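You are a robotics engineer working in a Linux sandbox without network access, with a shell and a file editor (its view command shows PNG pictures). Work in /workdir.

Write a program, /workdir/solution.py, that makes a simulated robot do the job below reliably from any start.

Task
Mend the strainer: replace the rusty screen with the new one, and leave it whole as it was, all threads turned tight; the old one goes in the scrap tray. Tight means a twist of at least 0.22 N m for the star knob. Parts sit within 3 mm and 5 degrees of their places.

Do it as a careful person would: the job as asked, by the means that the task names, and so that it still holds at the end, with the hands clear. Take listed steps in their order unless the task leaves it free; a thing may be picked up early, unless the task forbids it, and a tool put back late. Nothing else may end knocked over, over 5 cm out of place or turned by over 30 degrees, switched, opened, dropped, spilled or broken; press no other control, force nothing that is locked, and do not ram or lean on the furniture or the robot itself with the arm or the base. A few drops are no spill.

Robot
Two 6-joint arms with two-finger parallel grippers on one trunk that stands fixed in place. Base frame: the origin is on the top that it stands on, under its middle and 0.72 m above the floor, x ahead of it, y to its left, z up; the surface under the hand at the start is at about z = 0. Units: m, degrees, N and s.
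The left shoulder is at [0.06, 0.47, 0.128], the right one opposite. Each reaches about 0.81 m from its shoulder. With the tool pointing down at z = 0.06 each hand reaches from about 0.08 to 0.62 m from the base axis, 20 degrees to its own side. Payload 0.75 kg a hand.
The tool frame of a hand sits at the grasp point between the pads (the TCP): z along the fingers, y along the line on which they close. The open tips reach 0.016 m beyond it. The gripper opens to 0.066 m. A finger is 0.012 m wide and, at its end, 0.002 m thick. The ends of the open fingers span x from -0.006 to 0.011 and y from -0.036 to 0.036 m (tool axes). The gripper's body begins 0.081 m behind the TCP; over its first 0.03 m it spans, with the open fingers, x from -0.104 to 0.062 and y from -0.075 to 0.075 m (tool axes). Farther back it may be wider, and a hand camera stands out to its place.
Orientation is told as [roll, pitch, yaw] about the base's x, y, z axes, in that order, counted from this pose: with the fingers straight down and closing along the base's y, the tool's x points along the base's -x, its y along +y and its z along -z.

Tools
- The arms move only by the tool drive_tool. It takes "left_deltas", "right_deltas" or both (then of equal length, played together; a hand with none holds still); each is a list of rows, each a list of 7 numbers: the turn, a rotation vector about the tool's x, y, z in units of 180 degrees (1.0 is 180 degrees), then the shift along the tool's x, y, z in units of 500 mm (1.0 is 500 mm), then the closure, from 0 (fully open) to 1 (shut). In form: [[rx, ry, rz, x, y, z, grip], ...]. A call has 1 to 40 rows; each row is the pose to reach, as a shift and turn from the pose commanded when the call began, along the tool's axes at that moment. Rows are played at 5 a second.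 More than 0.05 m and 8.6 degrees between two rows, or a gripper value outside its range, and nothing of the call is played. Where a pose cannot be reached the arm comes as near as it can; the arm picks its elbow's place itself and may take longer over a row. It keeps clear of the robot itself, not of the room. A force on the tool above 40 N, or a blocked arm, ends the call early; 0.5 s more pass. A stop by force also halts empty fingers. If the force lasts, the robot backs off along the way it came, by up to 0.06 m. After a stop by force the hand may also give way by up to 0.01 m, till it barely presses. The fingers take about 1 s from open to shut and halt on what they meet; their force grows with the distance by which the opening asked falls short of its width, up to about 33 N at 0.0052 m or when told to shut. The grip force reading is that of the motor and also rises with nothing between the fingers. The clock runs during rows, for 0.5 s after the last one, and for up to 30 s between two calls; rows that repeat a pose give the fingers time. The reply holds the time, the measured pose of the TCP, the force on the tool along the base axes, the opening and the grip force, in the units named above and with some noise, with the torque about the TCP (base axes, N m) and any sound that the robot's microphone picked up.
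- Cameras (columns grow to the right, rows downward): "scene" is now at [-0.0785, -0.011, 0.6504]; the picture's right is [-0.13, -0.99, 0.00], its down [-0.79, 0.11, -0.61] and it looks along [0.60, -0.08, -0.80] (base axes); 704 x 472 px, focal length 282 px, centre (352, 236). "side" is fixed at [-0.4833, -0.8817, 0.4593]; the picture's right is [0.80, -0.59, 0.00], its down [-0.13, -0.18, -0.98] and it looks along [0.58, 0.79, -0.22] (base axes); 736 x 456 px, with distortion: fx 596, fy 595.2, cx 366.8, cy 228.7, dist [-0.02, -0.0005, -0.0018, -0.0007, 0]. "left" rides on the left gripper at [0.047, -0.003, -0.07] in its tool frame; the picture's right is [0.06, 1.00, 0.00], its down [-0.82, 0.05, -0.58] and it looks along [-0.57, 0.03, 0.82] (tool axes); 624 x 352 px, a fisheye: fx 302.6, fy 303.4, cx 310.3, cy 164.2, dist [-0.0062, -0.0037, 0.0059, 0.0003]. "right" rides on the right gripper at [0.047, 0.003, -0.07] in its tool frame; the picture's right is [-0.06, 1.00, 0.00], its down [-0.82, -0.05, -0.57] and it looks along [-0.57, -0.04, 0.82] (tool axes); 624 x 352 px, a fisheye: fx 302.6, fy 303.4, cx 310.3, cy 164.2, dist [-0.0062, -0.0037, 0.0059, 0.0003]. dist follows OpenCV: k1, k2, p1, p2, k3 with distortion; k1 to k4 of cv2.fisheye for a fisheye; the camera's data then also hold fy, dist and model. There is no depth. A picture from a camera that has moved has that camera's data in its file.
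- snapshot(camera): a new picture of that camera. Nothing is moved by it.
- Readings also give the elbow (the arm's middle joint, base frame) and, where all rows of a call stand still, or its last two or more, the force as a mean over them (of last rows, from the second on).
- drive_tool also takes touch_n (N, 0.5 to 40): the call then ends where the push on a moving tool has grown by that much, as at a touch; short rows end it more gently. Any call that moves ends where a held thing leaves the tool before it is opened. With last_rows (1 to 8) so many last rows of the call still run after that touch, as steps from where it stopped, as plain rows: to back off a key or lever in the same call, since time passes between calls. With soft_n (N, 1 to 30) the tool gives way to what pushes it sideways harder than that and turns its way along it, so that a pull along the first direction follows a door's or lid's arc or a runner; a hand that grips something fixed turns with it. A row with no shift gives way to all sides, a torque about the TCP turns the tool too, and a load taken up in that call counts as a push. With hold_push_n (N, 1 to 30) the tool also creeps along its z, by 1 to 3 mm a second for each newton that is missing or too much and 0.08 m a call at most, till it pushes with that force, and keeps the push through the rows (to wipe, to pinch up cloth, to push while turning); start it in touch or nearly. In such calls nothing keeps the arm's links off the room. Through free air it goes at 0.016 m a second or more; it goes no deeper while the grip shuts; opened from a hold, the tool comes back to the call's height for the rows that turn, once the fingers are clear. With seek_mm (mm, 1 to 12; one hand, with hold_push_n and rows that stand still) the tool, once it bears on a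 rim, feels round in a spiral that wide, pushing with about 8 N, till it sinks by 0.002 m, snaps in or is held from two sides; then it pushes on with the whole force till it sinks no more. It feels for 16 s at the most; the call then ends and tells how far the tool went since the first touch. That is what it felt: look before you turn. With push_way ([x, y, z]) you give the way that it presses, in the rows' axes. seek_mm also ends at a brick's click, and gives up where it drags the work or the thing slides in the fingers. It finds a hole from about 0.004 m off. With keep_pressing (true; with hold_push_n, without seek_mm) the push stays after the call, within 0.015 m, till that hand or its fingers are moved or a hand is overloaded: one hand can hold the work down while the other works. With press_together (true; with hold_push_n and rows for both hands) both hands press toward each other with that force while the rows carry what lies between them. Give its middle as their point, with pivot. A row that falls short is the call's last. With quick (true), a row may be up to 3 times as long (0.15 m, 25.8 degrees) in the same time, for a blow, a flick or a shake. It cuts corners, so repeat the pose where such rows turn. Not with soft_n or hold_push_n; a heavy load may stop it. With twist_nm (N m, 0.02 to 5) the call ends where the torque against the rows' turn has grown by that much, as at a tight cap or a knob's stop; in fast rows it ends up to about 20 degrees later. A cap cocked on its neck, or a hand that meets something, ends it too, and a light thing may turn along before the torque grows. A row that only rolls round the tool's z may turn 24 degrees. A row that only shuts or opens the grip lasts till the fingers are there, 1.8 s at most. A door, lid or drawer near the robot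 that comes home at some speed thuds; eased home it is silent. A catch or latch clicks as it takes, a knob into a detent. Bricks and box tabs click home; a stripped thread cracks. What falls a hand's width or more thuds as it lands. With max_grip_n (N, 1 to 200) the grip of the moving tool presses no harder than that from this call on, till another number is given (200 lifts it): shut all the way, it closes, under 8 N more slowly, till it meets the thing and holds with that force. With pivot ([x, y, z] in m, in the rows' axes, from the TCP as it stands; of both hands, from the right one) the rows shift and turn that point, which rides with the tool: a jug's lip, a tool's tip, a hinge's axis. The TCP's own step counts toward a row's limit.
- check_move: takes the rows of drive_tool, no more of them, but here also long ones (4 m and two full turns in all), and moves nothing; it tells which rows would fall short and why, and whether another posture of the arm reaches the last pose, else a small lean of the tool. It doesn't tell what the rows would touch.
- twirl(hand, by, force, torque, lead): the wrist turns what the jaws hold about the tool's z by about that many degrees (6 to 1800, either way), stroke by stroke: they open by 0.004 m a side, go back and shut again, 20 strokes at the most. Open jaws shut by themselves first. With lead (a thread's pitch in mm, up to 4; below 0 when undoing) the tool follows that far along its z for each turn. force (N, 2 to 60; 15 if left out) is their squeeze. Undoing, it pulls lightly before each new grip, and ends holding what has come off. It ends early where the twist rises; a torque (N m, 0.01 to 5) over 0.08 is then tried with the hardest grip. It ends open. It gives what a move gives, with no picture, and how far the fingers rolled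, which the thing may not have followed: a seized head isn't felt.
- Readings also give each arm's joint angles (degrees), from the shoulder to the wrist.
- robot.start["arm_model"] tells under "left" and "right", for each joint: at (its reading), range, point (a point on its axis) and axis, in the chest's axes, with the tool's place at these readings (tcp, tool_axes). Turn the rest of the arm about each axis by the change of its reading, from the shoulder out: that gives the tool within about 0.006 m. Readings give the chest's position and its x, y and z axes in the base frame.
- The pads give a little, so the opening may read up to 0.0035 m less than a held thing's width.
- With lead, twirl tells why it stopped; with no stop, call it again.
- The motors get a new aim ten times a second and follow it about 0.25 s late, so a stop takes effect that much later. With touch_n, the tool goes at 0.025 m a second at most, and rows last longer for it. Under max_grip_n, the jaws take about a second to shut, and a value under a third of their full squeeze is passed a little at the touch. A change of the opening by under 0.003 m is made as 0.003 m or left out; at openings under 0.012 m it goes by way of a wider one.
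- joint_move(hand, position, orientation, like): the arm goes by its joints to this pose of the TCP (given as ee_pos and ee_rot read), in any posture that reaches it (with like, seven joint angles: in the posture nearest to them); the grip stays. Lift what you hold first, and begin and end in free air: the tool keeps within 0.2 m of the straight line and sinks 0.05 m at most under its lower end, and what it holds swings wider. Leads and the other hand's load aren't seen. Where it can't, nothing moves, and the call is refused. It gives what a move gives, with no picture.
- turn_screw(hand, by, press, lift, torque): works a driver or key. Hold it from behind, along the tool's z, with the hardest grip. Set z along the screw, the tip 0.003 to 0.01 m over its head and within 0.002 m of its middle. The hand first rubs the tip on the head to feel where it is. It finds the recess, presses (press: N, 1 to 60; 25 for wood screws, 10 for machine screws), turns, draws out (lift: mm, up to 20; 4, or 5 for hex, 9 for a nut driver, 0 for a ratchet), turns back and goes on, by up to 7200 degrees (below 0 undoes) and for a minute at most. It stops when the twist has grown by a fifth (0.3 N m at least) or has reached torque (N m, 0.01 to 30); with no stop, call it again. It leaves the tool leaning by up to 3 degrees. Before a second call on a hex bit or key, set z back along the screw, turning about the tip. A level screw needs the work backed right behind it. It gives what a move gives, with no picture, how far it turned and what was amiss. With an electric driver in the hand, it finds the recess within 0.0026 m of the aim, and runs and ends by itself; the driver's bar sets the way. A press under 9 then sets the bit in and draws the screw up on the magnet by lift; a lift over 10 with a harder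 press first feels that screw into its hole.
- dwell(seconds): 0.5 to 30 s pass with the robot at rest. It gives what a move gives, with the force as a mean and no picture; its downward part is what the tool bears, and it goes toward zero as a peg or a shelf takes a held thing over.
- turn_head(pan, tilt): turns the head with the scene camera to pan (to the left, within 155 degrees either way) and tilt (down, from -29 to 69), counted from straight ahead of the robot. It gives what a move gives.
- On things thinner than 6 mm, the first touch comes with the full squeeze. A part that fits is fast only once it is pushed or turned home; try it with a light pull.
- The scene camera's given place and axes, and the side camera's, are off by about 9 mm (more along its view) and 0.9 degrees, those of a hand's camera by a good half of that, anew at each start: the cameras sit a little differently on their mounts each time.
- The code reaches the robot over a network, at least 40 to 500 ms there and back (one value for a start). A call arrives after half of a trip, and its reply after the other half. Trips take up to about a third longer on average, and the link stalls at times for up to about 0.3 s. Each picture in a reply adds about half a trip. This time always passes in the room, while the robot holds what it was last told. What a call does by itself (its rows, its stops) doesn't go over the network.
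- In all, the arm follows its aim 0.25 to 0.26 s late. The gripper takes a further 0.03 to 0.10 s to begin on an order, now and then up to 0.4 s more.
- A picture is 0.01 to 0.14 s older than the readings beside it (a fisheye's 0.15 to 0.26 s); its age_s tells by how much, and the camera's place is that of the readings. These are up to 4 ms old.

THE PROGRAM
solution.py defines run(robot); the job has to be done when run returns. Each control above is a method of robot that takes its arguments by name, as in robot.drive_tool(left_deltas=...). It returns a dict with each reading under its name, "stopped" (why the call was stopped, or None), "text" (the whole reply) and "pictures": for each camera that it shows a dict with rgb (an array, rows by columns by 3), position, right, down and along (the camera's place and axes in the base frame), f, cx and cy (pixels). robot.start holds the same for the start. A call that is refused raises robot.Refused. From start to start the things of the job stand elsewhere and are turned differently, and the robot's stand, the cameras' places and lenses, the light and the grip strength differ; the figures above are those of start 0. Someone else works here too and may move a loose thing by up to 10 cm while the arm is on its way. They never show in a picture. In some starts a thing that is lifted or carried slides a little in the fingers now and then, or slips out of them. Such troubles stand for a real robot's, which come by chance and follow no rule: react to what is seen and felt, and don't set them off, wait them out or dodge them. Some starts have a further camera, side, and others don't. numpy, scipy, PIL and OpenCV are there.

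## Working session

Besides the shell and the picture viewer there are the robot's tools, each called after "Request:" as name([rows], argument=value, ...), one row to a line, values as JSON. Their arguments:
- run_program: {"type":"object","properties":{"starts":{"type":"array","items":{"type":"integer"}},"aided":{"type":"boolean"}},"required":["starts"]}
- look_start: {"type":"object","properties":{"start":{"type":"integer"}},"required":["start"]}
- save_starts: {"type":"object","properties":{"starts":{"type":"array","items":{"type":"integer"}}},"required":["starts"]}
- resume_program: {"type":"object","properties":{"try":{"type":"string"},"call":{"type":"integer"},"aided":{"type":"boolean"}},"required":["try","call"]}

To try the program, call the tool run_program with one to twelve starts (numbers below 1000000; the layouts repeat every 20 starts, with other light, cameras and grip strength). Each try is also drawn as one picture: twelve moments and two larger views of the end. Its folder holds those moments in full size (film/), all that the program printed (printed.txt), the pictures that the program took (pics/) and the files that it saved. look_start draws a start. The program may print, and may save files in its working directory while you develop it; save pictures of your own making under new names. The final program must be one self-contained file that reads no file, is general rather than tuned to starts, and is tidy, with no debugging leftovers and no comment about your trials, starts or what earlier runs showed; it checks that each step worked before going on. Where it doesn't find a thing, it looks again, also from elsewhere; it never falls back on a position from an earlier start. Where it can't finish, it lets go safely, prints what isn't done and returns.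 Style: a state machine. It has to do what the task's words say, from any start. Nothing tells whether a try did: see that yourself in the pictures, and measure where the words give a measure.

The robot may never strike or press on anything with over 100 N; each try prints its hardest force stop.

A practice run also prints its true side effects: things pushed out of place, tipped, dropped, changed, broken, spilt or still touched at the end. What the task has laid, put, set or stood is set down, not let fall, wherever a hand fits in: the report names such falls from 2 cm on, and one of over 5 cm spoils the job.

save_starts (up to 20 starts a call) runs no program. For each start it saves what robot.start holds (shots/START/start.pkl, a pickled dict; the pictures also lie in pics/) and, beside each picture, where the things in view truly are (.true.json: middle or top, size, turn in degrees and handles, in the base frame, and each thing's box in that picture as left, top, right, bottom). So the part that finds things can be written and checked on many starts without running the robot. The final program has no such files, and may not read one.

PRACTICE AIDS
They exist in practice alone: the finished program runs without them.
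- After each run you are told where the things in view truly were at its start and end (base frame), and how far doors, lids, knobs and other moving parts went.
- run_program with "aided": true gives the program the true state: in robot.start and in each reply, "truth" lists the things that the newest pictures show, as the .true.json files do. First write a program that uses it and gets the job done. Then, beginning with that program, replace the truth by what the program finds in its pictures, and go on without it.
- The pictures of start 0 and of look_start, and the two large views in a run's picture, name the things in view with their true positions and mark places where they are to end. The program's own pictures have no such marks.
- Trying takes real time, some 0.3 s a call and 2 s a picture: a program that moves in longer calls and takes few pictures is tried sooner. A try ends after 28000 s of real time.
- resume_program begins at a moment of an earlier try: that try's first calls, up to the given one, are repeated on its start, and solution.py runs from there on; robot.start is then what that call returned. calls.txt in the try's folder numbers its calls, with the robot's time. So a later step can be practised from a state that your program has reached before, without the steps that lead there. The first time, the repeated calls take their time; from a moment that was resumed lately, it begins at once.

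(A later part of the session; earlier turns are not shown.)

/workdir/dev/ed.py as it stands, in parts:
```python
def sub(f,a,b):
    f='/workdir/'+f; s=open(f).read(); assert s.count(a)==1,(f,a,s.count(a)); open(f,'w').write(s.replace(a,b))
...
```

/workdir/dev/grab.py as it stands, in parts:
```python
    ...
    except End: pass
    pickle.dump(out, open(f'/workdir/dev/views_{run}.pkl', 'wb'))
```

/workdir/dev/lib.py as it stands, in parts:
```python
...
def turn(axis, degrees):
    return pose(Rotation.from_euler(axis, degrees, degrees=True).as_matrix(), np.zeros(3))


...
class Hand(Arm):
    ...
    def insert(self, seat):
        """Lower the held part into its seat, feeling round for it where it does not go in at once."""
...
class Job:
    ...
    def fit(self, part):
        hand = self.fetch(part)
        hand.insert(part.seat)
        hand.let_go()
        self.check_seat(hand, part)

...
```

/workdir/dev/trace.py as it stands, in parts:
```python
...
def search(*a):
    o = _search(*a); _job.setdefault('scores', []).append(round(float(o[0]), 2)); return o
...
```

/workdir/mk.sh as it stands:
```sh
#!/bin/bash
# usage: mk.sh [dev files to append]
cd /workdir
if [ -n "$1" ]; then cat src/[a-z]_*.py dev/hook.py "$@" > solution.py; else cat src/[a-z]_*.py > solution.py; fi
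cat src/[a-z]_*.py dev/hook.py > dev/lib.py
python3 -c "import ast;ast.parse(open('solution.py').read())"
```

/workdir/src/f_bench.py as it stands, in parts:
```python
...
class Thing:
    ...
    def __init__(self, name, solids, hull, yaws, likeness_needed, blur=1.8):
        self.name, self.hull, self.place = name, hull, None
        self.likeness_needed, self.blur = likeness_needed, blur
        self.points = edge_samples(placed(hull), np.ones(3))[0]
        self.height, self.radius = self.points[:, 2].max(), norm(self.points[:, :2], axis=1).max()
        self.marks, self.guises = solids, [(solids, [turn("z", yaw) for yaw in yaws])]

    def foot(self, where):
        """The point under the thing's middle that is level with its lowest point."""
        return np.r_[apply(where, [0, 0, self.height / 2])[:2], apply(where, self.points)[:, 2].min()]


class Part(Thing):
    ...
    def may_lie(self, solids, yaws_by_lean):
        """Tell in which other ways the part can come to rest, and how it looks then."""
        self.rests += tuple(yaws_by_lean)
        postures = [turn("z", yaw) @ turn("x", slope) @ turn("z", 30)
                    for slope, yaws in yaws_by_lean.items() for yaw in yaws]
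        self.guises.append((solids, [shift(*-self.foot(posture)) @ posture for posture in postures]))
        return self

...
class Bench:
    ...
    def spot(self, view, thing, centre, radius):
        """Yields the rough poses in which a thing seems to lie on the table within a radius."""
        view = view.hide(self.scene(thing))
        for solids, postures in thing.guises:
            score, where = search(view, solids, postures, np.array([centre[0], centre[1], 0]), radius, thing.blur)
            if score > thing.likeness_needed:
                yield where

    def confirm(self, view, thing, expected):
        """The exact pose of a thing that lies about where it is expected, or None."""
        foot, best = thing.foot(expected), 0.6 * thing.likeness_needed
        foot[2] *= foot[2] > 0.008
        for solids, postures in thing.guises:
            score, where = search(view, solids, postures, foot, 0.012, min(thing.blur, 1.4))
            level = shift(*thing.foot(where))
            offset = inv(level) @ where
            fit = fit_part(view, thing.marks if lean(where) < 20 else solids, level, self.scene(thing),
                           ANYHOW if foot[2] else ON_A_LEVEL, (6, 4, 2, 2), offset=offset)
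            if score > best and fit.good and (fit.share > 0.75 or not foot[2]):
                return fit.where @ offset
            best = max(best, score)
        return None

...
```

```bash
cd /workdir && cat src/g_hand.py
```

```text
# ---------------------------------------------------------------- handling

FINGERTIP = 0.016
CLUTTER_HEIGHT = 0.08
LIGHT_PULL = 19.0
SLIDING = sigmas([0.3, 1.0, 0.3], [0.6, 0.2, 5])


class Hand(Arm):
    """An arm that knows the bench and what it holds."""

    def __init__(self, robot, side, bench):
        super().__init__(robot, side)
        self.bench, self.held, self.grip, self.parked = bench, None, EYE, False

    @property
    def shoulder(self):
        return apply(self.base(self.errors), self.chain.pivots[0])

    @property
    def load(self):
        return placed(self.held.hull, self.tool @ self.grip) if self.held else []

    def look(self):
        view = self.picture()
        self.sight(view, self.bench.landmarks(), self.bench.surroundings() + self.load)
        return view

    # -- getting about

    def riders(self, width=None):
        """Points on the hand and its load; on the hand alone where an opening is given."""
        if width is not None or self.held is None:
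            return hand_points(width or self.width)
        return np.vstack([hand_points(self.width), apply(self.grip, self.held.points)])

    def hang(self, where):
        """How far the hand and its load reach down below the tool in a pose."""
        return where[2, 3] - apply(where, self.riders())[:, 2].min()

    def room(self, path, *without, width=None):
        """How near the hand, its load and the forearm come to anything along a path, or the palm to the table."""
        base, riders, hand, forearm = self.nudge @ self.base(self.errors), self.riders(width), [], []
        for joints in path:
            tool, pivots, _ = self.chain.forward(joints + self.errors[:6])
            hand.append(apply(base @ tool, riders))
            forearm.append(apply(base, np.linspace(pivots[2], pivots[4], 8)[2:]))
        return min(self.bench.clearance(np.vstack(hand), *without).min(), np.array(hand)[:, :len(PALM), 2].min(),
                   self.bench.clearance(np.vstack(forearm), *without).min() - 0.035)

    def drawn_in(self, target, height):
        """The joints for a pose raised to a height, drawn toward the shoulder as far as the reach needs."""
        inward = (self.shoulder - target[:3, 3]) * [1, 1, 0]
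        for share in np.arange(0, 0.3, 0.02):
            joints = self.posture(shift(*(share * inward)) @ raised(target, height - target[2, 3]))
            if joints is not None:
                return joints
        return None

    def exits(self, where, needed):
        """Ways out from a pose: up over the clutter, then straight on or to a side with more room."""
        height, ways = max(where[2, 3], CLUTTER_HEIGHT + self.hang(where)), []
        for aside in disc(0.1, 0.05):
            corners = [self.posture(where), self.drawn_in(where, height), self.drawn_in(shift(*aside) @ where, height)]
            if all(joints is not None for joints in corners) and self.room(self.subdivided(corners)) >= needed:
                ways.append((norm(aside) - 5 * self.room(corners[2:]), corners, shift(*aside) @ where))
        return [way[1:] for way in sorted(ways, key=lambda way: way[0])[:2]]

    def crossing(self, before, start, target, after, needed):
        """The lowest free way up from one pose, across and down to another, between given corners; or None."""
        lowest = max(self.model_tool(joints, self.errors)[2, 3] for joints in (before[-1], after[0]))
        if norm((target - start)[:2, 3]) > 0.02:
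            lowest = max(lowest, CLUTTER_HEIGHT + max(self.hang(start), self.hang(target)))
        over_strainer = [pose(where[:3, :3], [0.02, 0, 0]) for where in (start, target)]
        for height in np.arange(lowest, max(0.37, lowest + MM), 0.02):
            for via in ([], over_strainer):
                corners = [self.drawn_in(where, height) for where in (start, *via, target)]
                if all(corner is not None for corner in corners):
                    path = self.subdivided(before + corners + after)
                    if self.room(path) >= needed:
                        return path
        return None

    def route(self, target, margin):
        """A way to a pose that keeps clear of everything, or None."""
        goal = self.posture(target)
        if goal is None:
            return None
        needed = min(margin, self.room([self.joints]), self.room([goal])) - 2 * MM
        path = self.crossing([self.joints], self.tool, target, [goal], needed)
        if path is None:
            for (before, start), (after, end) in itertools.product(self.exits(self.tool, needed),
                                                                   self.exits(target, needed)):
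                path = path or self.crossing([self.joints] + before[1:], start, end, after[::-1], needed)
        return path

    def subdivided(self, corners):
        path = []
        for a, b in zip(corners, corners[1:]):
            length = norm((self.chain.forward(a)[0] - self.chain.forward(b)[0])[:3, 3])
            count = int(np.ceil(max(length / 0.025, np.degrees(np.abs(b - a).max()) / 7, 1)))
            path += list(np.linspace(a, b, count + 1)[1:]) + [b] * int(length > 0.02)
        return path

    def try_to_go(self, targets, margin=0.02):
        """Travel to the first of these poses to which there is a way. Gives that pose, or None."""
        for target in itertools.islice(targets, 8):
            path = self.route(target, margin) or self.route(target, margin / 2)
            if path is not None:
                self.parked = False
                self.travel(path)
                self.nudge = EYE
                return target
        return None

    def go(self, targets, margin=0.02):
        target = self.try_to_go(targets, margin)
        if target is None:
            raise Trouble(f"the {self.side} hand finds no free way")
        return target

    def ranked(self, targets, lift=0.0, least_room=0.004, without=(), width=None):
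        """Those poses that the hand can take and rise from; the roomy and near ones first."""
        choices = []
        for target in targets:
            path = [self.posture(target)] + ([self.posture(raised(target, lift))] if lift else [])
            if all(joints is not None for joints in path):
                room = self.room(path, *without, width=width)
                if room > least_room:
                    effort = abs(path[0][5] - self.joints[5]) + max(0.0, abs(path[0][5]) - 2.2) * 4
                    choices.append((effort - 300 * min(room - least_room, 0.016), target))
        return [target for _, target in sorted(choices, key=lambda choice: choice[0])]

    def viewpoints(self, point, radius):
        """Poses from which the camera has a free view of what lies within a radius of a point."""
        def sees(tool):
            eye = apply(tool @ self.mount, np.zeros(3))
            distance = norm(point - eye)
            return cast(self.bench.scene(), eye, (point - eye)[None] / distance)[0][0] > distance - radius

        tools = [above(point, yaw) @ shift(0.04, 0, -0.05 - 1.5 * radius) for yaw in range(0, 360, 30)]
        return self.ranked([tool for tool in tools if sees(tool)], least_room=0.02)

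    def rest_pose(self):
        return self.base_guess @ above((0.2, 0.36 if self.side == "left" else -0.36, 0.33), 0)

    def park(self):
        if self.parked:
            return
        if self.bench.overview is None:
            corners = [self.drawn_in(self.tool, max(self.tool[2, 3], 0.33)), self.posture(self.rest_pose())]
            self.travel(self.subdivided([self.joints] + [joints for joints in corners if joints is not None]))
        else:
            self.go([self.rest_pose()])
        self.parked = True

    def learn_errors(self):
        """Look at the strainer from several sides, until the arm knows where it truly is."""
        rolls = []
        while len(self.sightings) < 4:
            if self.closure:
                self.set_opening(OPEN_WIDTH)
            depth, margin = (0.2, 0.045) if len(self.sightings) < 2 else (0.15, 0.025)
            choices = []
            for yaw, further in itertools.product(range(0, 360, 20), (0, 0.05, 0.1, 0.15)):
                ahead = 0.03 + 0.045 * abs(np.sin(np.radians(yaw))) + further
                for tool in self.ranked([above((0, 0, 0.04), yaw) @ shift(ahead, 0, -depth)], least_room=margin):
                    roll = self.posture(tool)[5]
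                    novelty = min([abs(roll - other) for other in rolls] + [1.2])
                    choices.append((novelty - 4 * further - 0.1 * abs(roll - self.joints[5]), tool))
            if len(rolls) == 8 or not choices:
                raise Trouble(f"the {self.side} hand cannot make out the strainer")
            self.go([tool for _, tool in sorted(choices, key=lambda choice: -choice[0])], margin)
            self.look()
            rolls.append(self.joints[5])

    # -- holding

    def holds(self, part):
        return part.width - 3.5 * MM < self.width < 2 * part.radius + 3.5 * MM

    def check_hold(self):
        if not self.holds(self.held):
            part, self.held = self.held, None
            part.place, part.seated = None, False
            raise Trouble(f"the {part.name} has slipped out")

    def regauge(self):
        """Find how far the held part has slid in the fingers. False where it does not look as it should."""
        part, view = self.held, self.look()
        tool = view.camera @ inv(self.mount)
        slides = np.arange(-6, 14, 0.5)[:, None] * MM * tool[:3, 2]
        scores = likeness(view, view.slopes(1.2), placed(part.marks, tool @ self.grip), slides)
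        start = shift(*slides[scores.argmax()]) @ tool
        fit = fit_part(view, part.marks, start, self.bench.scene(), SLIDING, (4, 3, 2, 2), offset=self.grip)
        if not fit.good:
            return False
        self.grip = inv(tool) @ fit.where @ self.grip
        return True

    def sink(self, target, stride):
        """Go down to a pose, pushing only lightly if something is in the way. Gives the height left."""
        aim = target
        for _ in range(2):
            if not self.follow(self.plan([aim], stride)):
                raise Trouble(f"the {self.side} hand met something: {self.reply['stopped']}")
            left = self.off(target)[2]
            if left < 1.5 * MM:
                break
            aim = raised(target, -min(left, 3 * MM))
        return left

    def rise(self, height, stride=0.008):
        tool = self.tool
        self.move(above(tool[:3, 3] + [0, 0, height], heading(tool)) if lean(tool) > 177 else raised(tool, height),
                  stride=stride)

    def grasps(self, part, place):
        """The poses that the hand can take to grip a part as nearly from its top as there is room for."""
        slant = partial(part.slant, place)
        for _, grasps in itertools.groupby(sorted(part.grasps(place), key=slant), slant):
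            tools = self.ranked(grasps, part.entry + 0.015, 0.001, self.bench.seated() if part.seated else [part],
                                part.opening)
            if tools:
                return tools
        return []

    def reach_for(self, part, grasp):
        """Bring the open fingers down round a part."""
        over = apply(part.place, part.points)[:, 2].max() + FINGERTIP + 0.014 - grasp[2, 3]
        self.set_opening(part.opening)
        self.go([raised(grasp, over)])
        view = self.look()
        if not part.seated:
            found = self.bench.confirm(view, part, part.place)
            if found is None or abs(lean(found) - lean(part.place)) > 20:
                raise Trouble(f"the {part.name} is not where it was")
            part.place, wanted = found, grasp
            grasp = min(part.grasps(found), key=lambda tool: norm(to_vector(inv(wanted) @ tool)))
        self.settle(raised(grasp, over), 0.8 * MM)
        if self.sink(grasp, 0.006) > 4 * MM:
            raise Trouble(f"the fingers do not get down beside the {part.name}")

    def pick_up(self, part, grasp):
        self.reach_for(part, grasp)
        self.set_opening(0)
        if not self.holds(part):
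            raise Trouble(f"the fingers missed the {part.name}")
        if not part.seated:
            across = (self.tool[:3, 3] - part.foot(part.place)) @ self.tool[:3, 1] * self.tool[:3, 1] * [1, 1, 0]
            part.place = shift(*across) @ part.place
        if part.stands:
            fit = fit_part(self.picture(), part.marks, part.place, self.bench.scene(part), ON_A_LEVEL, (8, 4, 2, 2))
            if not fit.good:
                raise Trouble(f"the {part.name} does not look right in the fingers")
            part.place = fit.where
        self.lift(part)

    def lift(self, part):
        self.held, self.grip = part, inv(self.tool) @ part.place
        height = part.seat[2, 3] + part.entry + 0.012 - part.place[2, 3] if part.over_seat else 0.02
        part.place, part.seated = None, False
        self.rise(max(height, 0.006), 0.005)
        self.check_hold()

    def let_go(self):
        """Open the fingers and rise clear of the part, which stays where it is."""
        part, self.held = self.held, None
        part.place = self.tool @ self.grip
        self.set_opening(part.opening)
        self.rise(apply(part.place, part.points)[:, 2].max() + FINGERTIP + 0.025 - self.tool[2, 3])

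    def landings(self, part, grip, spots, *without):
        """Tool poses that set a held part down on one of these spots, in the most upright rest that they can.

        A part that cannot be stood up at once is laid so that the next grip gets nearer to its top.
        """
        def leads_on(place):
            return any(part.slant(place, tool) < max(rest - 30, 45) for tool in self.grasps(part, place)[:1])

        slant = np.degrees(np.arctan2(grip[0, 2], -grip[2, 2]))
        for rest, slack in itertools.product(part.rests, (0, 10, 20)):
            tilt = slant - np.copysign(rest, slant)
            level = above(np.zeros(3), 90) @ turn("y", tilt - np.copysign(slack, tilt))
            level = shift(*-part.foot(level @ grip)) @ level
            if slack <= abs(tilt) and min(apply(level, FINGER_ENDS)[:, 2].min(),
                                          apply(level, PALM)[:, 2].min() - 0.012) > 0:
                for spot in spots:
                    tools = self.ranked([where @ level for where in part.turned(spot)], 0.07, 0.012, without,
                                        part.opening)
                    yield from itertools.islice(
                        (tool for tool in tools if rest in part.upright or leads_on(tool @ grip)), 1)

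    def has_room_for(self, part):
        grip = inv(above((0, 0, part.grip_height), 90))
        return any(True for _ in self.landings(part, grip, self.bench.free_spots(part, self.shoulder)))

    def hover(self, spots, height, *without):
        """Bring the held part over the first of these spots that the hand can get to. Gives the pose for landing."""
        over = self.go(raised(tool, height) for tool in self.landings(self.held, self.grip, spots, *without))
        self.settle(over, 2 * MM)
        self.check_hold()
        return raised(over, -height)

    def put_down(self, landing):
        self.follow(self.plan([raised(landing, -2.5 * MM)], 0.004))
        self.check_hold()
        self.let_go()

    def put_aside(self):
        self.put_down(self.hover(self.bench.free_spots(self.held, self.shoulder), 0.02))

    # -- fitting

    def insert(self, seat):
        """Lower the held part into its seat, feeling round for it where it does not go in at once."""
        part = self.held
        entry = part.seat[2, 3] + part.entry - seat[2, 3]
        tools = self.ranked([where @ inv(self.grip) for where in part.turned(seat)], entry + 0.025, -0.002,
                            self.bench.seated(), part.opening)
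        seat = raised(self.go(raised(tool, entry + 0.02) for tool in tools), -entry - 0.02) @ self.grip
        self.lower_into(seat, entry)

    def lower_into(self, seat, entry):
        part = self.held
        for dx, dy in [(0, 0), (0, 0), (1, 0), (-1, 0), (0, 1), (0, -1)]:
            self.check_hold()
            if not self.regauge():
                raise Trouble(f"the {part.name} has shifted in the fingers")
            target = shift(dx * MM, dy * MM) @ seat @ inv(self.grip)
            self.settle(raised(target, entry + 0.004), 0.3 * MM, self.grip)
            entered = entry < 0.01 or self.sink(raised(target, entry - 0.008), 0.002) < 4 * MM
            if entered:
                self.follow(self.plan([raised(target, -2 * MM)], 0.002))
                self.check_hold()
                if self.off(seat @ inv(self.grip))[2] > 2.5 * MM:
                    self.regauge()
                if self.off(seat @ inv(self.grip))[2] < 3 * MM:
                    return
            self.move(raised(seat @ inv(self.grip), entry + 0.012), stride=0.005)
        raise Trouble(f"the {part.name} does not go into its seat")

    # -- turning

    def sweep(self, point):
        """The lowest and highest yaw between which the hand is free to roll over a point."""
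        joints = self.posture(above(point, heading(self.tool)))
        if joints is None:
            joints = self.posture(above(point, heading(self.tool) + 180))
        if joints is None:
            raise Trouble(f"the {self.side} hand cannot reach the knob")
        middle = np.r_[joints[:5], 0]
        way = np.sign(self.chain.forward(middle)[2][5, 2])
        rolls = np.arange(-165, 166, 5)
        free = [self.room([np.r_[joints[:5], way * np.radians(roll)]], *self.bench.seated(), width=0.05) > 0.015
                for roll in rolls]
        runs = [list(run) for is_free, run in itertools.groupby(zip(rolls, free), lambda pair: pair[1]) if is_free]
        run = max(runs, key=len, default=[])
        if len(run) < 28:
            raise Trouble("there is no room to turn the knob")
        yaw = heading(self.model_tool(middle, self.errors))
        return yaw + run[0][0], yaw + run[-1][0]

    def tug(self):
        """Pull lightly at what the fingers hold. True where it stays fast; the pull is then taken off again."""
        start, command = self.tool, self.command
        moved = self.follow(self.plan([raised(start, 0.006)], 0.003))
        for _ in range(8):
            if not moved or self.force[2] < -LIGHT_PULL:
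                break
            if self.off(start)[2] > 0.008:
                return False
            moved = self.nudge_by([shift(z=-0.003)])
        self.drive([command])
        return True

    def tighten(self, twist):
        """Turn on in small steps until the twist is there. False where the wrist runs out of turn before."""
        twists = []
        while len(twists) < 24 and abs(self.commanded[5]) < np.radians(168):
            self.nudge_by([turn("z", 2.5)] * 3)
            twists.append(self.twist)
            if len(twists) > 1 and np.mean(twists[-2:]) > twist:
                return True
        return False

    def wind_back(self, degrees):
        self.set_opening(0.05)
        self.nudge_by(rolled(degrees, 22))

    def centre_on(self, target):
        for _ in range(3):
            if norm(self.off(target) * [1, 1, 0.5]) > 1.2 * MM:
                self.move(target)


def rolled(degrees, step):
    """Steps that roll the tool anticlockwise, as seen from above."""
    count = int(np.ceil(abs(degrees) / step))
    return [turn("z", -degrees * i / count) for i in range(1, count + 1)]
```

```bash
cd /workdir && cat src/h_job.py
```

```text
# ---------------------------------------------------------------- the job

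HEAD_POSES = [(5, 62), (-15, 56), (25, 56), (5, 48), (5, 69)]
TIGHT_TWIST = 0.42
MOST_FAILURES = 8


class Job:
    """The steps of the job. Each may be begun again after trouble, and raises Trouble unless it has worked."""

    def __init__(self, robot):
        self.robot, self.bench, self.head = robot, Bench(), None
        self.hands = [Hand(robot, side, self.bench) for side in ("left", "right")]
        self.hand = self.hands[0]

    def use(self, hand):
        for other in self.hands:
            if other is not hand:
                other.park()
        self.hand = hand
        hand.learn_errors()
        return hand

    def nearest_hands(self, *places):
        return sorted(self.hands, key=lambda hand: max(norm(place[:2, 3] - hand.shoulder[:2]) for place in places))

    # -- finding things

    def overviews(self):
        for head in HEAD_POSES:
            self.withdraw()
            if head != self.head:
                self.robot.turn_head(pan=head[0], tilt=head[1])
                self.robot.dwell(seconds=0.5)
                self.head = head
            picture = self.robot.snapshot(camera="scene")["pictures"]["scene"]
            yield View(picture, self.bench.base @ camera_pose(picture))

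    def close_view(self, hands, point, radius, skip=0):
        """A view of a point from the first of these hands that gets one, or None."""
        for hand in hands:
            if hand.viewpoints(point, radius):
                self.use(hand).set_opening(OPEN_WIDTH)
                tools = hand.viewpoints(point, radius)
                if hand.try_to_go(tools[skip:] + tools[:skip]) is not None:
                    return hand.look()
        return None

    def survey(self):
        bench = self.bench
        if bench.overview is None:
            self.find_strainer()
        for thing in (bench.leaflet, bench.tray, bench.new_screen):
            if thing.place is None:
                thing.place = next(self.hunt(thing), None)
            if thing.place is None:
                raise Trouble(f"the {thing.name} is not to be found")

    def find_strainer(self):
        for view in self.overviews():
            score, where = search(view, BODY, [turn("z", yaw) for yaw in range(-90, 90, 15)],
                                  np.array([0.25, 0, 0]), 0.3, 1.8)
            fit = fit_part(view, BODY, where, [], sigmas([0.01, 0.01, 10], [10, 10, 0.01]), (5, 3, 2, 2))
            if score > 0.3 and fit.share > 0.35:
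                self.bench.base, self.bench.overview = inv(fit.where), view
                view.camera = self.bench.base @ view.camera
                for hand in self.hands:
                    hand.base_guess = self.bench.base
                return
        raise Trouble("the strainer is not to be seen")

    def hunt(self, thing):
        """Look all over the table for a thing, from the head and then with the hands. Yields where it may be."""
        bench = self.bench
        if thing is bench.leaflet:
            for view in self.overviews():
                yield from bench.spot(view, thing, (0.2, 0), 0.42)
            return
        for view in itertools.islice(self.overviews(), 2):
            yield from bench.spot(view, thing, (0.05, 0), 0.42)
        for centre in sorted(disc(0.35, 0.16), key=norm):
            view = self.close_view(self.nearest_hands(shift(*centre)), centre + [0, 0, 0.13], 0.05)
            if view is not None:
                yield from bench.spot(view, thing, centre, 0.2)

    def inspect(self, thing, guess, goals):
        """Look from close by at where a thing may be, and round about. Gives a view that shows it, or None."""
        guesses = [guess]
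        for skip, guess in zip(range(3), guesses):
            top = np.r_[thing.foot(guess)[:2], apply(guess, thing.points)[:, 2].max()]
            thing.place = guess
            view = self.close_view(self.nearest_hands(guess, *goals), top, thing.radius, skip)
            thing.place = None if view is None else self.bench.confirm(view, thing, guess)
            if thing.place is not None:
                return view
            if view is not None:
                guesses += [*self.bench.spot(view, thing, top, 0.14), guess]
        return None

    def locate(self, thing, *goals):
        """Make sure where a thing is. A part that has slipped out may have fallen back on the strainer."""
        guesses = [] if thing.place is None else [thing.place]
        if thing.place is None and isinstance(thing, Part):
            guesses = [raised(thing.seat, thing.entry * share) for share in (0.8, 0.2)]
        for guess in itertools.chain(guesses, self.hunt(thing)):
            view = self.inspect(thing, guess, goals)
            if view is not None:
                return view
        raise Trouble(f"the {thing.name} is not to be found")

    # -- moving parts

    def take(self, part, hands):
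        """Pick a part up with the first of these hands that can."""
        for hand in hands:
            if hand.grasps(part, part.place):
                for grasp in self.use(hand).grasps(part, part.place)[:1]:
                    hand.pick_up(part, grasp)
                    return hand
        raise Trouble(f"there is no way to grip the {part.name}")

    def put_in_order(self, part, *goals):
        """See that a loose part stands upright on the table; tip it up grip by grip where it has fallen over."""
        for _ in range(8):
            self.locate(part, *goals)
            if part.stands:
                return
            if isinstance(part, Knob) and part.over_seat:
                part.seated, part.turns = True, 0
                self.unscrew(part)
            else:
                self.take(part, self.nearest_hands(part.place)).put_aside()
        raise Trouble(f"the {part.name} cannot be stood up")

    def set_aside(self, hand):
        part = hand.held
        hand.put_aside()
        found = self.bench.confirm(hand.look(), part, part.place)
        part.place = part.place if found is None else found
        if found is None or not part.stands:
            raise Trouble(f"the {part.name} does not stand where it was put")

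    def remove(self, part):
        if part.seated:
            hands = sorted(self.nearest_hands(part.seat), key=lambda hand: not hand.has_room_for(part))
            self.set_aside(self.take(part, hands))
        else:
            self.put_in_order(part)

    def scrapped(self):
        return self.bench.tray_floor(self.locate(self.bench.tray))[1] > 0.04

    def scrap(self):
        tray, part = self.bench.tray, self.bench.old_screen
        if self.scrapped() and not part.seated:
            return
        if not part.seated:
            self.put_in_order(part, tray.place)
        hand = self.take(part, self.nearest_hands(part.place, tray.place))
        landing = hand.hover([raised(tray.place, 0.004)], tray.height + 0.015, tray)
        if self.bench.tray_floor(hand.look(), hand.load)[0] < 0.8:
            raise Trouble("the scrap tray is not under the hand")
        hand.put_down(landing)
        if not self.scrapped():
            raise Trouble("the rusty screen is not in the scrap tray")

    def fetch(self, part):
        """Get a part into a hand from straight above, ready for its seat."""
        self.put_in_order(part, part.seat)
        hand = self.take(part, self.nearest_hands(part.place, part.seat))
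        if lean(hand.tool) < 174:
            raise Trouble(f"the {part.name} is gripped askew")
        return hand

    def check_seat(self, hand, part):
        part.place, part.seated = self.bench.confirm(hand.look(), part, part.seat), False
        if part.place is None or norm((part.place - part.seat)[:3, 3] * [1, 1, 0.5]) > 3 * MM:
            raise Trouble(f"the {part.name} does not sit in its place")
        part.place, part.seated = part.seat, True

    def fit(self, part):
        hand = self.fetch(part)
        hand.insert(part.seat)
        hand.let_go()
        self.check_seat(hand, part)

    # -- the knobs

    def grasp_knob(self, knob, undo):
        """Bring the open fingers round a knob on its stud. Gives the hand, its yaw and the limits of its yaw."""
        knob.place = knob.on_thread
        self.locate(knob)
        if not knob.over_seat:
            knob.seated = False
            raise Trouble(f"the {knob.name} has fallen off its stud")
        low, high = self.hand.sweep(knob.grasp_on_thread(0)[:3, 3])
        flat = heading(knob.place) + 90
        yaw = low + (flat - low) % 60 if undo else high - (high - flat) % 60
        knob.place = knob.on_thread @ turn("z", yaw - 90)
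        self.hand.reach_for(knob, knob.grasp_on_thread(yaw))
        return self.hand, yaw, low, high

    def unscrew(self, knob):
        if not knob.seated:
            return self.put_in_order(knob)
        hand, yaw, _, high = self.grasp_knob(knob, undo=True)
        knob.tight, stroke = False, (high - yaw) // 60 * 60
        while True:
            hand.centre_on(knob.grasp_on_thread(yaw))
            hand.set_opening(0)
            if not (hand.holds(knob) and hand.nudge_by(rolled(stroke, 8 if knob.turns >= knob.THREAD else 20))):
                raise Trouble(f"the {knob.name} does not turn")
            knob.turns -= stroke
            knob.place = knob.on_thread @ turn("z", heading(hand.tool) - 90)
            if knob.turns <= 0 and not hand.tug():
                break
            if knob.turns < -1500:
                knob.turns = 0
                raise Trouble(f"the {knob.name} does not come off")
            hand.wind_back(-stroke)
        knob.place = raised(knob.place, hand.tool[2, 3] - knob.grip_height - knob.place[2, 3])
        hand.lift(knob)
        self.set_aside(hand)

    def start_thread(self, knob):
        """Set a knob on its stud and turn it until it holds against a light pull."""
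        hand = self.fetch(knob)
        knob.turns = 0
        low, high = hand.sweep(knob.grasp_on_thread(0)[:3, 3])
        entry, stroke = knob.seat[2, 3] + knob.entry - knob.on_thread[2, 3], (high - low - 20) // 60 * 60
        seat = knob.on_thread @ turn("z", high - heading(inv(hand.grip)))
        hand.go([raised(seat @ inv(hand.grip), entry + 0.02)])
        for _ in range(3):
            hand.lower_into(seat, entry)
            hand.nudge_by(rolled(-stroke, 10))
            hand.check_hold()
            if hand.tug():
                hand.held, knob.place, knob.seated, knob.turns = None, seat, True, stroke
                hand.wind_back(stroke)
                return hand, high, low, high
            hand.rise(0.012)
            hand.nudge_by(rolled(stroke, 22))
        raise Trouble(f"the {knob.name} does not catch its thread")

    def screw_on(self, knob):
        if knob.seated and knob.turns <= 0:
            self.unscrew(knob)
        hand, yaw, low, high = self.grasp_knob(knob, undo=False) if knob.seated else self.start_thread(knob)
        free_twists = []
        while not knob.tight:
            hand.centre_on(knob.grasp_on_thread(yaw))
            hand.set_opening(0)
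            if not hand.holds(knob):
                raise Trouble(f"the fingers missed the {knob.name}")
            stroke, start = (yaw - low - 20) // 60 * 60, heading(hand.command)
            nearly_home = knob.turns + stroke > knob.THREAD - 360
            hand.nudge_by(rolled(-stroke, 6 if nearly_home else 16), twist_nm=0.15)
            free_twist = np.median(free_twists) if free_twists else 0.06
            if hand.reply["stopped"] or hand.twist > free_twist + 0.12:
                knob.tight = hand.tighten(free_twist + TIGHT_TWIST)
            elif not nearly_home:
                free_twists.append(hand.twist)
            turned = round(start - heading(hand.command) + 15) % 360 - 15
            knob.turns += turned
            if knob.turns > knob.THREAD + 1500:
                knob.turns = knob.THREAD
                raise Trouble(f"the {knob.name} does not get tight")
            back = 0 if knob.tight else (high + 1 - yaw + turned) // 60 * 60
            hand.wind_back(back)
            yaw += back - turned
        hand.rise(0.05)
        if knob.turns < knob.THREAD - 720:
            self.unscrew(knob)
            raise Trouble(f"the {knob.name} jams before it is down")
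        knob.place, knob.turns = knob.seat, knob.THREAD

    # -- trouble and the end

    def recover(self):
        """Get the working hand empty and up into free air."""
        hand = self.hand
        if hand.parked or self.bench.overview is None:
            return
        if hand.held and hand.holds(hand.held):
            hand.rise(np.clip(0.19 - hand.tool[2, 3], 0, 0.02))
            hand.put_aside()
        else:
            hand.held = None
            hand.set_opening(max(hand.width, 0.05))
            hand.rise(np.clip(0.17 - hand.tool[2, 3], 0, 0.045))

    def put_back(self):
        """Leave what the hand still holds in its seat on the strainer."""
        hand, part = self.hand, self.hand.held
        if part:
            hand.insert(part.on_thread if isinstance(part, Knob) else part.seat)
            hand.let_go()

    def withdraw(self):
        for hand in self.hands:
            hand.park()


def steps_of(job):
    bench = job.bench
    return [("look over the bench", job.survey),
            *((f"unscrew the {knob.name}", partial(job.unscrew, knob)) for knob in bench.knobs[::-1]),
            ("lift off the clamp bar", partial(job.remove, bench.bar)),
            ("lift off the cover", partial(job.remove, bench.cover)),
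            ("scrap the rusty screen", job.scrap),
            ("put in the new screen", partial(job.fit, bench.new_screen)),
            ("put on the cover", partial(job.fit, bench.cover)),
            ("put on the clamp bar", partial(job.fit, bench.bar)),
            *((f"screw on the {knob.name}", partial(job.screw_on, knob)) for knob in bench.knobs),
            ("take the hands away", job.withdraw)]


class State(enum.Enum):
    WORKING, RECOVERING, GIVING_UP, FINISHED = range(4)


def succeeds(robot, action):
    try:
        action()
    except (Trouble, robot.Refused) as trouble:
        print(f"trouble: {trouble}")
        return False
    return True


def run(robot):
    job = Job(robot)
    steps, state, failures = steps_of(job), State.WORKING, 0
    while state is not State.FINISHED:
        if state is State.GIVING_UP:
            for action in (job.recover, job.put_back, job.withdraw):
                succeeds(robot, action)
            print("not done: " + "; ".join(name for name, _ in steps))
            state = State.FINISHED
        elif not succeeds(robot, job.recover if state is State.RECOVERING else steps[0][1]):
            failures += 1
            state = State.RECOVERING if failures < MOST_FAILURES else State.GIVING_UP
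        elif state is State.RECOVERING:
            state = State.WORKING
        else:
            print(f"done: {steps[0][0]}")
            steps, failures = steps[1:], 0
            state = State.WORKING if steps else State.FINISHED
```

```bash
cd /workdir && cat dev/ed.py && python3 - <<'E'
import sys; sys.path.insert(0,'/workdir/dev')
from ed import *
f='src/f_bench.py'
sub(f,'''        self.name, self.hull, self.place = name, hull, None
        self.likeness_needed, self.blur = likeness_needed, blur
''','''        self.name, self.hull, self.blur, self.place = name, hull, blur, None
''')
sub(f,'''[(solids, [turn("z", yaw) for yaw in yaws])]''','''[(solids, [turn("z", yaw) for yaw in yaws], likeness_needed)]''')
sub(f,'''for posture in postures]))
        return self''','''for posture in postures], 0.5))
        return self''')
sub(f,'''        for solids, postures in thing.guises:
            score, where = search(view, solids, postures, np.array([centre[0], centre[1], 0]), radius, thing.blur)
            if score > thing.likeness_needed:''','''        for solids, postures, likeness_needed in thing.guises:
            score, where = search(view, solids, postures, np.array([centre[0], centre[1], 0]), radius, thing.blur)
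            if score > likeness_needed:''')
sub(f,'''        foot, best = thing.foot(expected), 0.6 * thing.likeness_needed
        foot[2] *= foot[2] > 0.008
        for solids, postures in thing.guises:''','''        foot, best = thing.foot(expected), 0.0
        foot[2] *= foot[2] > 0.008
        for solids, postures, likeness_needed in thing.guises:''')
sub(f,'''            if score > best and fit.good and (fit.share > 0.75 or not foot[2]):''','''            if score > max(best, 0.6 * likeness_needed) and fit.good and (fit.share > 0.77 or not foot[2]):''')
E
grep -n "likeness_needed" src/*.py; ./mk.sh dev/trace.py
```

```text
def sub(f,a,b):
    f='/workdir/'+f; s=open(f).read(); assert s.count(a)==1,(f,a,s.count(a)); open(f,'w').write(s.replace(a,b))
def cut(f,a,b,new):
    f='/workdir/'+f; s=open(f).read(); i=s.index(a); j=s.index(b,i+1) if b else len(s); open(f,'w').write(s[:i]+new+s[j:])
src/f_bench.py:13:    def __init__(self, name, solids, hull, yaws, likeness_needed, blur=1.8):
src/f_bench.py:17:        self.marks, self.guises = solids, [(solids, [turn("z", yaw) for yaw in yaws], likeness_needed)]
src/f_bench.py:91:def screen(name, standing, lying, likeness_needed, blur):
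src/f_bench.py:92:    part = Part(name, standing, [Tube(17.8, 0, 67, VAGUE, density=12)], [0], likeness_needed, blur)
src/f_bench.py:133:        for solids, postures, likeness_needed in thing.guises:
src/f_bench.py:135:            if score > likeness_needed:
src/f_bench.py:142:        for solids, postures, likeness_needed in thing.guises:
src/f_bench.py:148:            if score > max(best, 0.6 * likeness_needed) and fit.good and (fit.share > 0.77 or not foot[2]):
```

Request:
run_program(starts=[6,7,1,3,10,12], aided=true)

```text
start 6: the program ran to its end; ended at 1089 s after 412 calls; force stops 0; side effects: none; picture: runs/021_start6/film.png
truly, at the start (base frame, m): new screen middle [0.165, 0.168, 0.034], turned 9.0 degrees; strainer cover middle [0.1, 0.05, 0.075], turned -90.0 degrees; clamp bar middle [0.1, 0.05, 0.1], turned -90.0 degrees; star knob middle [0.1, 0.106, 0.118], turned -90.0 degrees; star knob middle [0.1, -0.006, 0.118], turned -90.0 degrees; scrap tray top [0.19, -0.175, 0.004], turned -90.0 degrees; leaflet middle [0.331, 0.158, 0.133], turned -83.0 degrees; burner cap middle [0.06, -0.31, 0.009], turned -102.0 degrees; scrap tray middle [0.19, -0.175, 0.015], turned -90.0 degrees
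truly, at the end (base frame, m): new screen middle [0.1, 0.05, 0.05], turned -6.0 degrees; strainer cover middle [0.1, 0.049, 0.075], turned -180.0 degrees; clamp bar middle [0.099, 0.049, 0.1], turned 90.0 degrees; star knob middle [0.138, 0.352, 0.012], turned 168.0 degrees; star knob middle [0.339, -0.21, 0.012], turned 104.0 degrees; rusty screen middle [0.192, -0.175, 0.038], turned -105.0 degrees; scrap tray top [0.19, -0.175, 0.004], turned -90.0 degrees; burner cap middle [0.06, -0.31, 0.009], turned -102.0 degrees; leaflet middle [0.331, 0.158, 0.133], turned -83.0 degrees; scrap tray middle [0.19, -0.175, 0.015], turned -90.0 degrees
329 trouble: the left star knob is not where it was
361 trouble: the left star knob is not where it was
369 trouble: the left star knob is not where it was
377 trouble: the left star knob is not where it was
385 trouble: the left star knob is not where it was
393 trouble: the left star knob is not where it was
401 trouble: the left star knob is not where it was
409 trouble: the left star knob is not where it was
412 not done: screw on the left star knob; screw on the right star knob; take the hands away
calls 413 clock 1089.4 real 1492 cpu 444

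start 7: the program ran to its end; ended at 1098 s after 438 calls; force stops 0; side effects: none; picture: runs/021_start7/film.png
truly, at the start (base frame, m): new screen middle [0.081, 0.118, 0.034], turned -120.0 degrees; strainer cover middle [0.2, 0.1, 0.075], turned -90.0 degrees; clamp bar middle [0.2, 0.1, 0.1], turned -90.0 degrees; star knob middle [0.2, 0.156, 0.118], turned -90.0 degrees; star knob middle [0.2, 0.044, 0.118], turned -90.0 degrees; scrap tray top [0.29, -0.125, 0.004], turned -90.0 degrees; burner cap middle [0.16, -0.26, 0.009], turned -102.0 degrees; leaflet middle [0.496, 0.088, 0.133], turned -84.0 degrees
truly, at the end (base frame, m): new screen middle [0.2, 0.101, 0.05], turned -101.0 degrees; strainer cover middle [0.2, 0.1, 0.075], turned -92.0 degrees; clamp bar middle [0.199, 0.099, 0.1], turned 89.0 degrees; star knob middle [0.2, 0.156, 0.118], turned -96.0 degrees; star knob middle [0.2, 0.044, 0.119], turned -93.0 degrees; rusty screen middle [0.291, -0.125, 0.038], turned -105.0 degrees; scrap tray top [0.29, -0.125, 0.004], turned -90.0 degrees; burner cap middle [0.16, -0.26, 0.009], turned -102.0 degrees; scrap tray middle [0.29, -0.125, 0.015], turned -90.0 degrees
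225 trouble: the new screen has shifted in the fingers
calls 439 clock 1097.4 real 1183 cpu 53

start 1: the program ran to its end; ended at 1039 s after 441 calls; force stops 0; side effects: none; picture: runs/021_start1/film.png
truly, at the start (base frame, m): new screen middle [0.061, 0.196, 0.034], turned -41.0 degrees; strainer cover middle [0.2, 0.0, 0.075], turned -90.0 degrees; clamp bar middle [0.2, 0.0, 0.1], turned -90.0 degrees; star knob middle [0.2, 0.056, 0.118], turned -90.0 degrees; star knob middle [0.2, -0.056, 0.118], turned -90.0 degrees; scrap tray top [0.29, -0.225, 0.004], turned -90.0 degrees; leaflet middle [0.412, 0.128, 0.133], turned -73.0 degrees; scrap tray middle [0.29, -0.225, 0.015], turned -90.0 degrees; burner cap middle [0.16, -0.36, 0.009], turned -102.0 degrees
truly, at the end (base frame, m): new screen middle [0.2, 0.0, 0.05], turned -27.0 degrees; strainer cover middle [0.2, 0.0, 0.075], turned -91.0 degrees; clamp bar middle [0.2, -0.001, 0.1], turned 89.0 degrees; star knob middle [0.2, 0.056, 0.118], turned -46.0 degrees; star knob middle [0.2, -0.056, 0.119], turned 48.0 degrees; rusty screen middle [0.291, -0.225, 0.038], turned -120.0 degrees; scrap tray top [0.29, -0.225, 0.004], turned -90.0 degrees; burner cap middle [0.16, -0.36, 0.009], turned -102.0 degrees; scrap tray middle [0.29, -0.225, 0.015], turned -90.0 degrees; leaflet middle [0.412, 0.128, 0.133], turned -73.0 degrees
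calls 442 clock 1039.2 real 1120 cpu 63

start 3: the program ran to its end; ended at 1318 s after 553 calls; force stops 0; side effects: none; picture: runs/021_start3/film.png
truly, at the start (base frame, m): new screen middle [0.143, 0.006, 0.034], turned 136.0 degrees; strainer cover middle [0.2, 0.1, 0.075], turned -90.0 degrees; clamp bar middle [0.2, 0.1, 0.1], turned -90.0 degrees; star knob middle [0.2, 0.156, 0.118], turned -90.0 degrees; star knob middle [0.2, 0.044, 0.118], turned -90.0 degrees; scrap tray top [0.29, -0.125, 0.004], turned -90.0 degrees; scrap tray middle [0.29, -0.125, 0.015], turned -90.0 degrees; leaflet middle [0.454, 0.208, 0.133], turned -102.0 degrees; burner cap middle [0.16, -0.26, 0.009], turned -102.0 degrees
truly, at the end (base frame, m): new screen middle [0.2, 0.1, 0.05], turned -149.0 degrees; strainer cover middle [0.2, 0.1, 0.075], turned -121.0 degrees; clamp bar middle [0.2, 0.099, 0.1], turned 89.0 degrees; star knob middle [0.2, 0.156, 0.118], turned -31.0 degrees; star knob middle [0.2, 0.044, 0.119], turned -150.0 degrees; rusty screen middle [0.292, -0.122, 0.038], turned -105.0 degrees; scrap tray top [0.29, -0.125, 0.004], turned -90.0 degrees; burner cap middle [0.16, -0.26, 0.009], turned -102.0 degrees; leaflet middle [0.454, 0.208, 0.133], turned -102.0 degrees; scrap tray middle [0.29, -0.125, 0.015], turned -90.0 degrees
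215 trouble: the new screen does not sit in its place
255 trouble: the new screen does not sit in its place
296 trouble: the new screen does not sit in its place
334 trouble: the new screen does not sit in its place
calls 554 clock 1317.5 real 1427 cpu 65

start 10: the program ran to its end; ended at 1162 s after 446 calls; force stops 0; side effects: none; picture: runs/021_start10/film.png
truly, at the start (base frame, m): new screen middle [0.257, 0.165, 0.034], turned -11.0 degrees; strainer cover middle [0.2, 0.05, 0.075], turned -90.0 degrees; clamp bar middle [0.2, 0.05, 0.1], turned -90.0 degrees; star knob middle [0.2, 0.106, 0.118], turned -90.0 degrees; star knob middle [0.2, -0.006, 0.118], turned -90.0 degrees; scrap tray top [0.29, -0.175, 0.004], turned -90.0 degrees; scrap tray middle [0.29, -0.175, 0.015], turned -90.0 degrees; leaflet middle [0.496, 0.052, 0.133], turned -93.0 degrees; burner cap middle [0.16, -0.31, 0.009], turned -102.0 degrees
truly, at the end (base frame, m): new screen middle [0.201, 0.05, 0.05], turned -26.0 degrees; strainer cover middle [0.2, 0.05, 0.075], turned -108.0 degrees; clamp bar middle [0.199, 0.049, 0.1], turned 90.0 degrees; star knob middle [0.2, 0.106, 0.118], turned -40.0 degrees; star knob middle [0.2, -0.006, 0.119], turned -94.0 degrees; rusty screen middle [0.291, -0.175, 0.038], turned -119.0 degrees; scrap tray top [0.29, -0.175, 0.004], turned -90.0 degrees; burner cap middle [0.16, -0.31, 0.009], turned -102.0 degrees; scrap tray middle [0.29, -0.175, 0.015], turned -90.0 degrees
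252 trouble: the left arm was stopped: stopped in row 4 (left hand): the held thing left the tool; the commanded pose is now the measured one
calls 447 clock 1161.7 real 1298 cpu 168

start 12: the program ran to its end; ended at 1245 s after 493 calls; force stops 0; side effects: none; picture: runs/021_start12/film.png
truly, at the start (base frame, m): new screen middle [0.294, 0.024, 0.034], turned 110.0 degrees; strainer cover middle [0.2, 0.05, 0.075], turned -90.0 degrees; clamp bar middle [0.2, 0.05, 0.1], turned -90.0 degrees; star knob middle [0.2, 0.106, 0.118], turned -90.0 degrees; star knob middle [0.2, -0.006, 0.118], turned -90.0 degrees; scrap tray top [0.29, -0.175, 0.004], turned -90.0 degrees; scrap tray middle [0.29, -0.175, 0.015], turned -90.0 degrees; leaflet middle [0.493, 0.062, 0.133], turned -97.0 degrees; burner cap middle [0.16, -0.31, 0.009], turned -102.0 degrees
truly, at the end (base frame, m): new screen middle [0.201, 0.051, 0.05], turned 95.0 degrees; strainer cover middle [0.2, 0.049, 0.075], turned -91.0 degrees; clamp bar middle [0.199, 0.05, 0.1], turned -90.0 degrees; star knob middle [0.2, 0.106, 0.118], turned -157.0 degrees; star knob middle [0.2, -0.006, 0.119], turned -87.0 degrees; rusty screen middle [0.293, -0.176, 0.038], turned -120.0 degrees; scrap tray top [0.29, -0.175, 0.004], turned -90.0 degrees; burner cap middle [0.16, -0.31, 0.009], turned -102.0 degrees; scrap tray middle [0.29, -0.175, 0.015], turned -90.0 degrees
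282 trouble: the clamp bar does not sit in its place
332 trouble: the left star knob is not where it was
calls 494 clock 1244.7 real 1452 cpu 190
```

```bash
cd /workdir; awk '$1>=318 && $1<=372' runs/021_start6/trace.txt | cut -c1-260; echo; grep -h tray_floor runs/021_*/trace.txt | tr '\n' ';'
```

```text
318 t681 settle 8 [-0.3 -0.2  0. ]
319 t683 sink [-0.   0.4  0.2] F [-0.5, -1.8, 0.8]
320 t686 in seat [-0.3  0.4  0.3] F [1.1, -0.4, 11.5] [[-1, -1, 100, 90.0, 0]]
322 t689 let go [  1.2  -1.1 152.2] h-89.4 l179.8
323 t689 sight True (43, 0.93) nudge [-0.  -0.  -0.7]
323 t689 confirm clamp bar [-0.3 -1.8 92.9] h0.2 l0.2 [0.38] (40, 0.95) [[-1, -1, 100, 90.0, 0]]
323 t689 ## done: put on the clamp bar
325 t698 left go [ 40.4 255.9  98. ] h-60.0 l180.0 off [ 0.9 -3.1  5.7] w 0.0656 [ 63. -30. 142.   4.  67.   3.]
326 t698 sight True (46, 0.88) nudge [ 0.3 -0.1  0.1]
326 t698 confirm left star knob [ 61.4 220.7   0.1] h15.0 l0.0 [0.76] (34, 1.0) [[61, 221, 12, 164.0, 0], [239, -260, 12, 104.0, 0]]
328 t702 left go [ 61.4 220.7  53. ] h-75.0 l180.0 off [ 0.4 -1.2  2.5] w 0.0506 [ 63. -16. 142.   4.  52. -13.]
329 t702 sight True (51, 0.78) nudge [-0.  -0.6  0.7]
329 t702 confirm left star knob None [0.02, 0.07] (2, 0.03) [[38, 302, 12, 168.0, 0], [239, -260, 12, 104.0, 0]]
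329 t702 ## trouble: the left star knob is not where it was
333 t713 left go [ 41.4 255.4  98.5] h-60.0 l180.0 off [ 1.2  0.5 -1.5] w 0.0656 [ 63. -30. 143.   4.  65.   2.]
334 t713 sight True (37, 0.86) nudge [ 0.1 -0.2  0.2]
334 t713 confirm left star knob None [0.01, 0.06] (6, 0.07) [[38, 302, 12, 168.0, 0], [239, -260, 12, 104.0, 0]]
334 t713 spot end left star knob [0.19, 0.33]
336 t747 left go [ 61.4 260.7  98.5] h-90.0 l180.0 off [-0.7 -0.4 -1.9] w 0.0656 [ 57. -28. 142.   4.  65. -33.]
337 t747 sight True (136, 0.76) nudge [0.5 1.6 0.2]
337 t747 confirm left star knob None [0.01, 0.06] (0, 0.0) [[38, 302, 12, 168.0, 0], [239, -260, 12, 104.0, 0]]
337 t747 spot end left star knob [0.25, 0.36]
339 t781 left go [ 41.4 255.4  98.5] h-60.0 l180.0 off [-0.9 -1.6  3. ] w 0.0656 [ 64. -31. 143.   3.  66.   4.]
340 t781 sight True (45, 0.85) nudge [-0.1 -0.2  0.1]
340 t781 confirm left star knob None [0.01, 0.04] (6, 0.07) [[38, 302, 12, 168.0, 0], [239, -260, 12, 104.0, 0]]
340 t781 spot end left star knob [0.18, 0.31]
341 t817 left go [ 74.9 306.7 330. ] h0.6 l180.0 off [-2.9  0.9  1.8] w 0.0656 [ 44. -35. 100.   4. 113.  44.]
342 t817 spot left star knob [ 38.7 310.4   0. ] h10.0 l0.0 [0.64]
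342 t817 spot left star knob [-322.8 -327.4   16.4] h180.0 l90.0 [0.64, 0.64]
344 t848 right go [-291.3 -362.   108.3] h120.0 l180.0 off [ 1.   0.6 -8.5] w 0.0659 [147.  -6. 123.  -1.  69.  27.]
345 t848 sight False (0, 0.0) nudge [0. 0. 0.]
345 t848 confirm left star knob None [0.06, 0.11] (2, 0.02) [[38, 302, 12, 168.0, 0], [239, -260, 12, 104.0, 0]]
345 t848 spot end left star knob [0.18, 0.24]
347 t881 right go [-311.3 -367.4  108.3] h90.0 l180.0 off [ 3.1 -0.6 -6.7] w 0.0659 [150.  -4. 120.  -2.  69.  61.]
348 t881 sight False (0, 0.0) nudge [0. 0. 0.]
348 t881 confirm left star knob None [0.1, 0.19] (10, 0.11) [[38, 302, 12, 168.0, 0], [239, -260, 12, 104.0, 0]]
348 t881 spot end left star knob [0.15, 0.24]
350 t915 right go [-291.3 -362.   108.3] h120.0 l180.0 off [0.1 1.5 1.3] w 0.0659 [147.  -8. 123.  -2.  69.  28.]
351 t915 sight False (0, 0.0) nudge [0. 0. 0.]
351 t915 confirm left star knob None [0.07, 0.13] (5, 0.05) [[38, 302, 12, 168.0, 0], [239, -260, 12, 104.0, 0]]
351 t915 spot end left star knob [0.17, 0.24]
351 t915 spot end left star knob [0.17, 0.24]
352 t951 right go [  82.8 -413.2  330. ] h0.6 l180.0 off [-3.7 -0.9  6.7] w 0.0659 [ 41. -32.  98.  -2. 116.  40.]
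355 t951 spot left star knob [ 38.6 302.3   0. ] h25.0 l0.0 [0.57]
355 t951 spot left star knob [ 256.2 -269.2    8.3] h103.8 l53.0 [0.57, 0.51]
357 t981 right go [ 224.1 -273.7  110.7] h-0.0 l180.0 off [ 1.9 -3.1 -0.2] w 0.0659 [ 42.   6. 106.  -2.  72.  43.]
358 t981 sight False (0, 0.0) nudge [0. 0. 0.]
358 t981 confirm left star knob [ 257.1 -264.2    8.3] h-60.2 l53.0 [0.14, 0.49] (24, 0.52) [[38, 302, 12, 168.0, 0], [239, -260, 12, 104.0, 0]]
360 t988 right go [ 242.7 -260.7   65.2] h-14.0 l156.0 off [ 0.6  0.1 -1.6] w 0.051 [ 53.   9. 115. -31.  54.  85.]
361 t988 sight False (0, 0.0) nudge [0. 0. 0.]
361 t988 confirm left star knob None [0.75, 0.45] (31, 0.55) [[38, 302, 12, 168.0, 0], [239, -260, 12, 104.0, 0]]
361 t988 ## trouble: the left star knob is not where it was
365 t999 right go [ 213.6 -242.   110.7] h-30.0 l180.0 off [ 0.8 -1.  -3.1] w 0.0659 [ 47.   9. 102.  -2.  72.  78.]
366 t999 sight False (0, 0.0) nudge [0. 0. 0.]
366 t999 confirm left star knob [ 238.3 -259.4    0.2] h15.0 l0.0 [0.7] (34, 1.0) [[38, 302, 12, 168.0, 0], [239, -260, 12, 104.0, 0]]
368 t1004 right go [ 238.3 -259.4   53.1] h-15.0 l180.0 off [2.1 0.9 1.2] w 0.051 [ 43.  14. 106.  -2.  63.  58.]
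369 t1004 sight False (0, 0.0) nudge [0. 0. 0.]
369 t1004 confirm left star knob None [0.74, 0.56] (23, 0.52) [[38, 302, 12, 168.0, 0], [239, -260, 12, 104.0, 0]]
369 t1004 ## trouble: the left star knob is not where it was

191 t466 tray_floor [1. 0.];202 t491 tray_floor [1. 0.];208 t502 tray_floor [0.65 0.35];173 t439 tray_floor [1. 0.];185 t466 tray_floor [1. 0.];191 t479 tray_floor [0.65 0.35];174 t443 tray_floor [1. 0.];189 t476 tray_floor [1. 0.];195 t488 tray_floor [0.67 0.33];170 t435 tray_floor [1. 0.];184 t469 tray_floor [1. 0.];190 t482 tray_floor [0.67 0.32];208 t455 tray_floor [1. 0.];226 t495 tray_floor [1. 0.];232 t506 tray_floor [0.66 0.34];190 t482 tray_floor [1. 0.];202 t512 tray_floor [1. 0.];208 t526 tray_floor [0.66 0.31];
```

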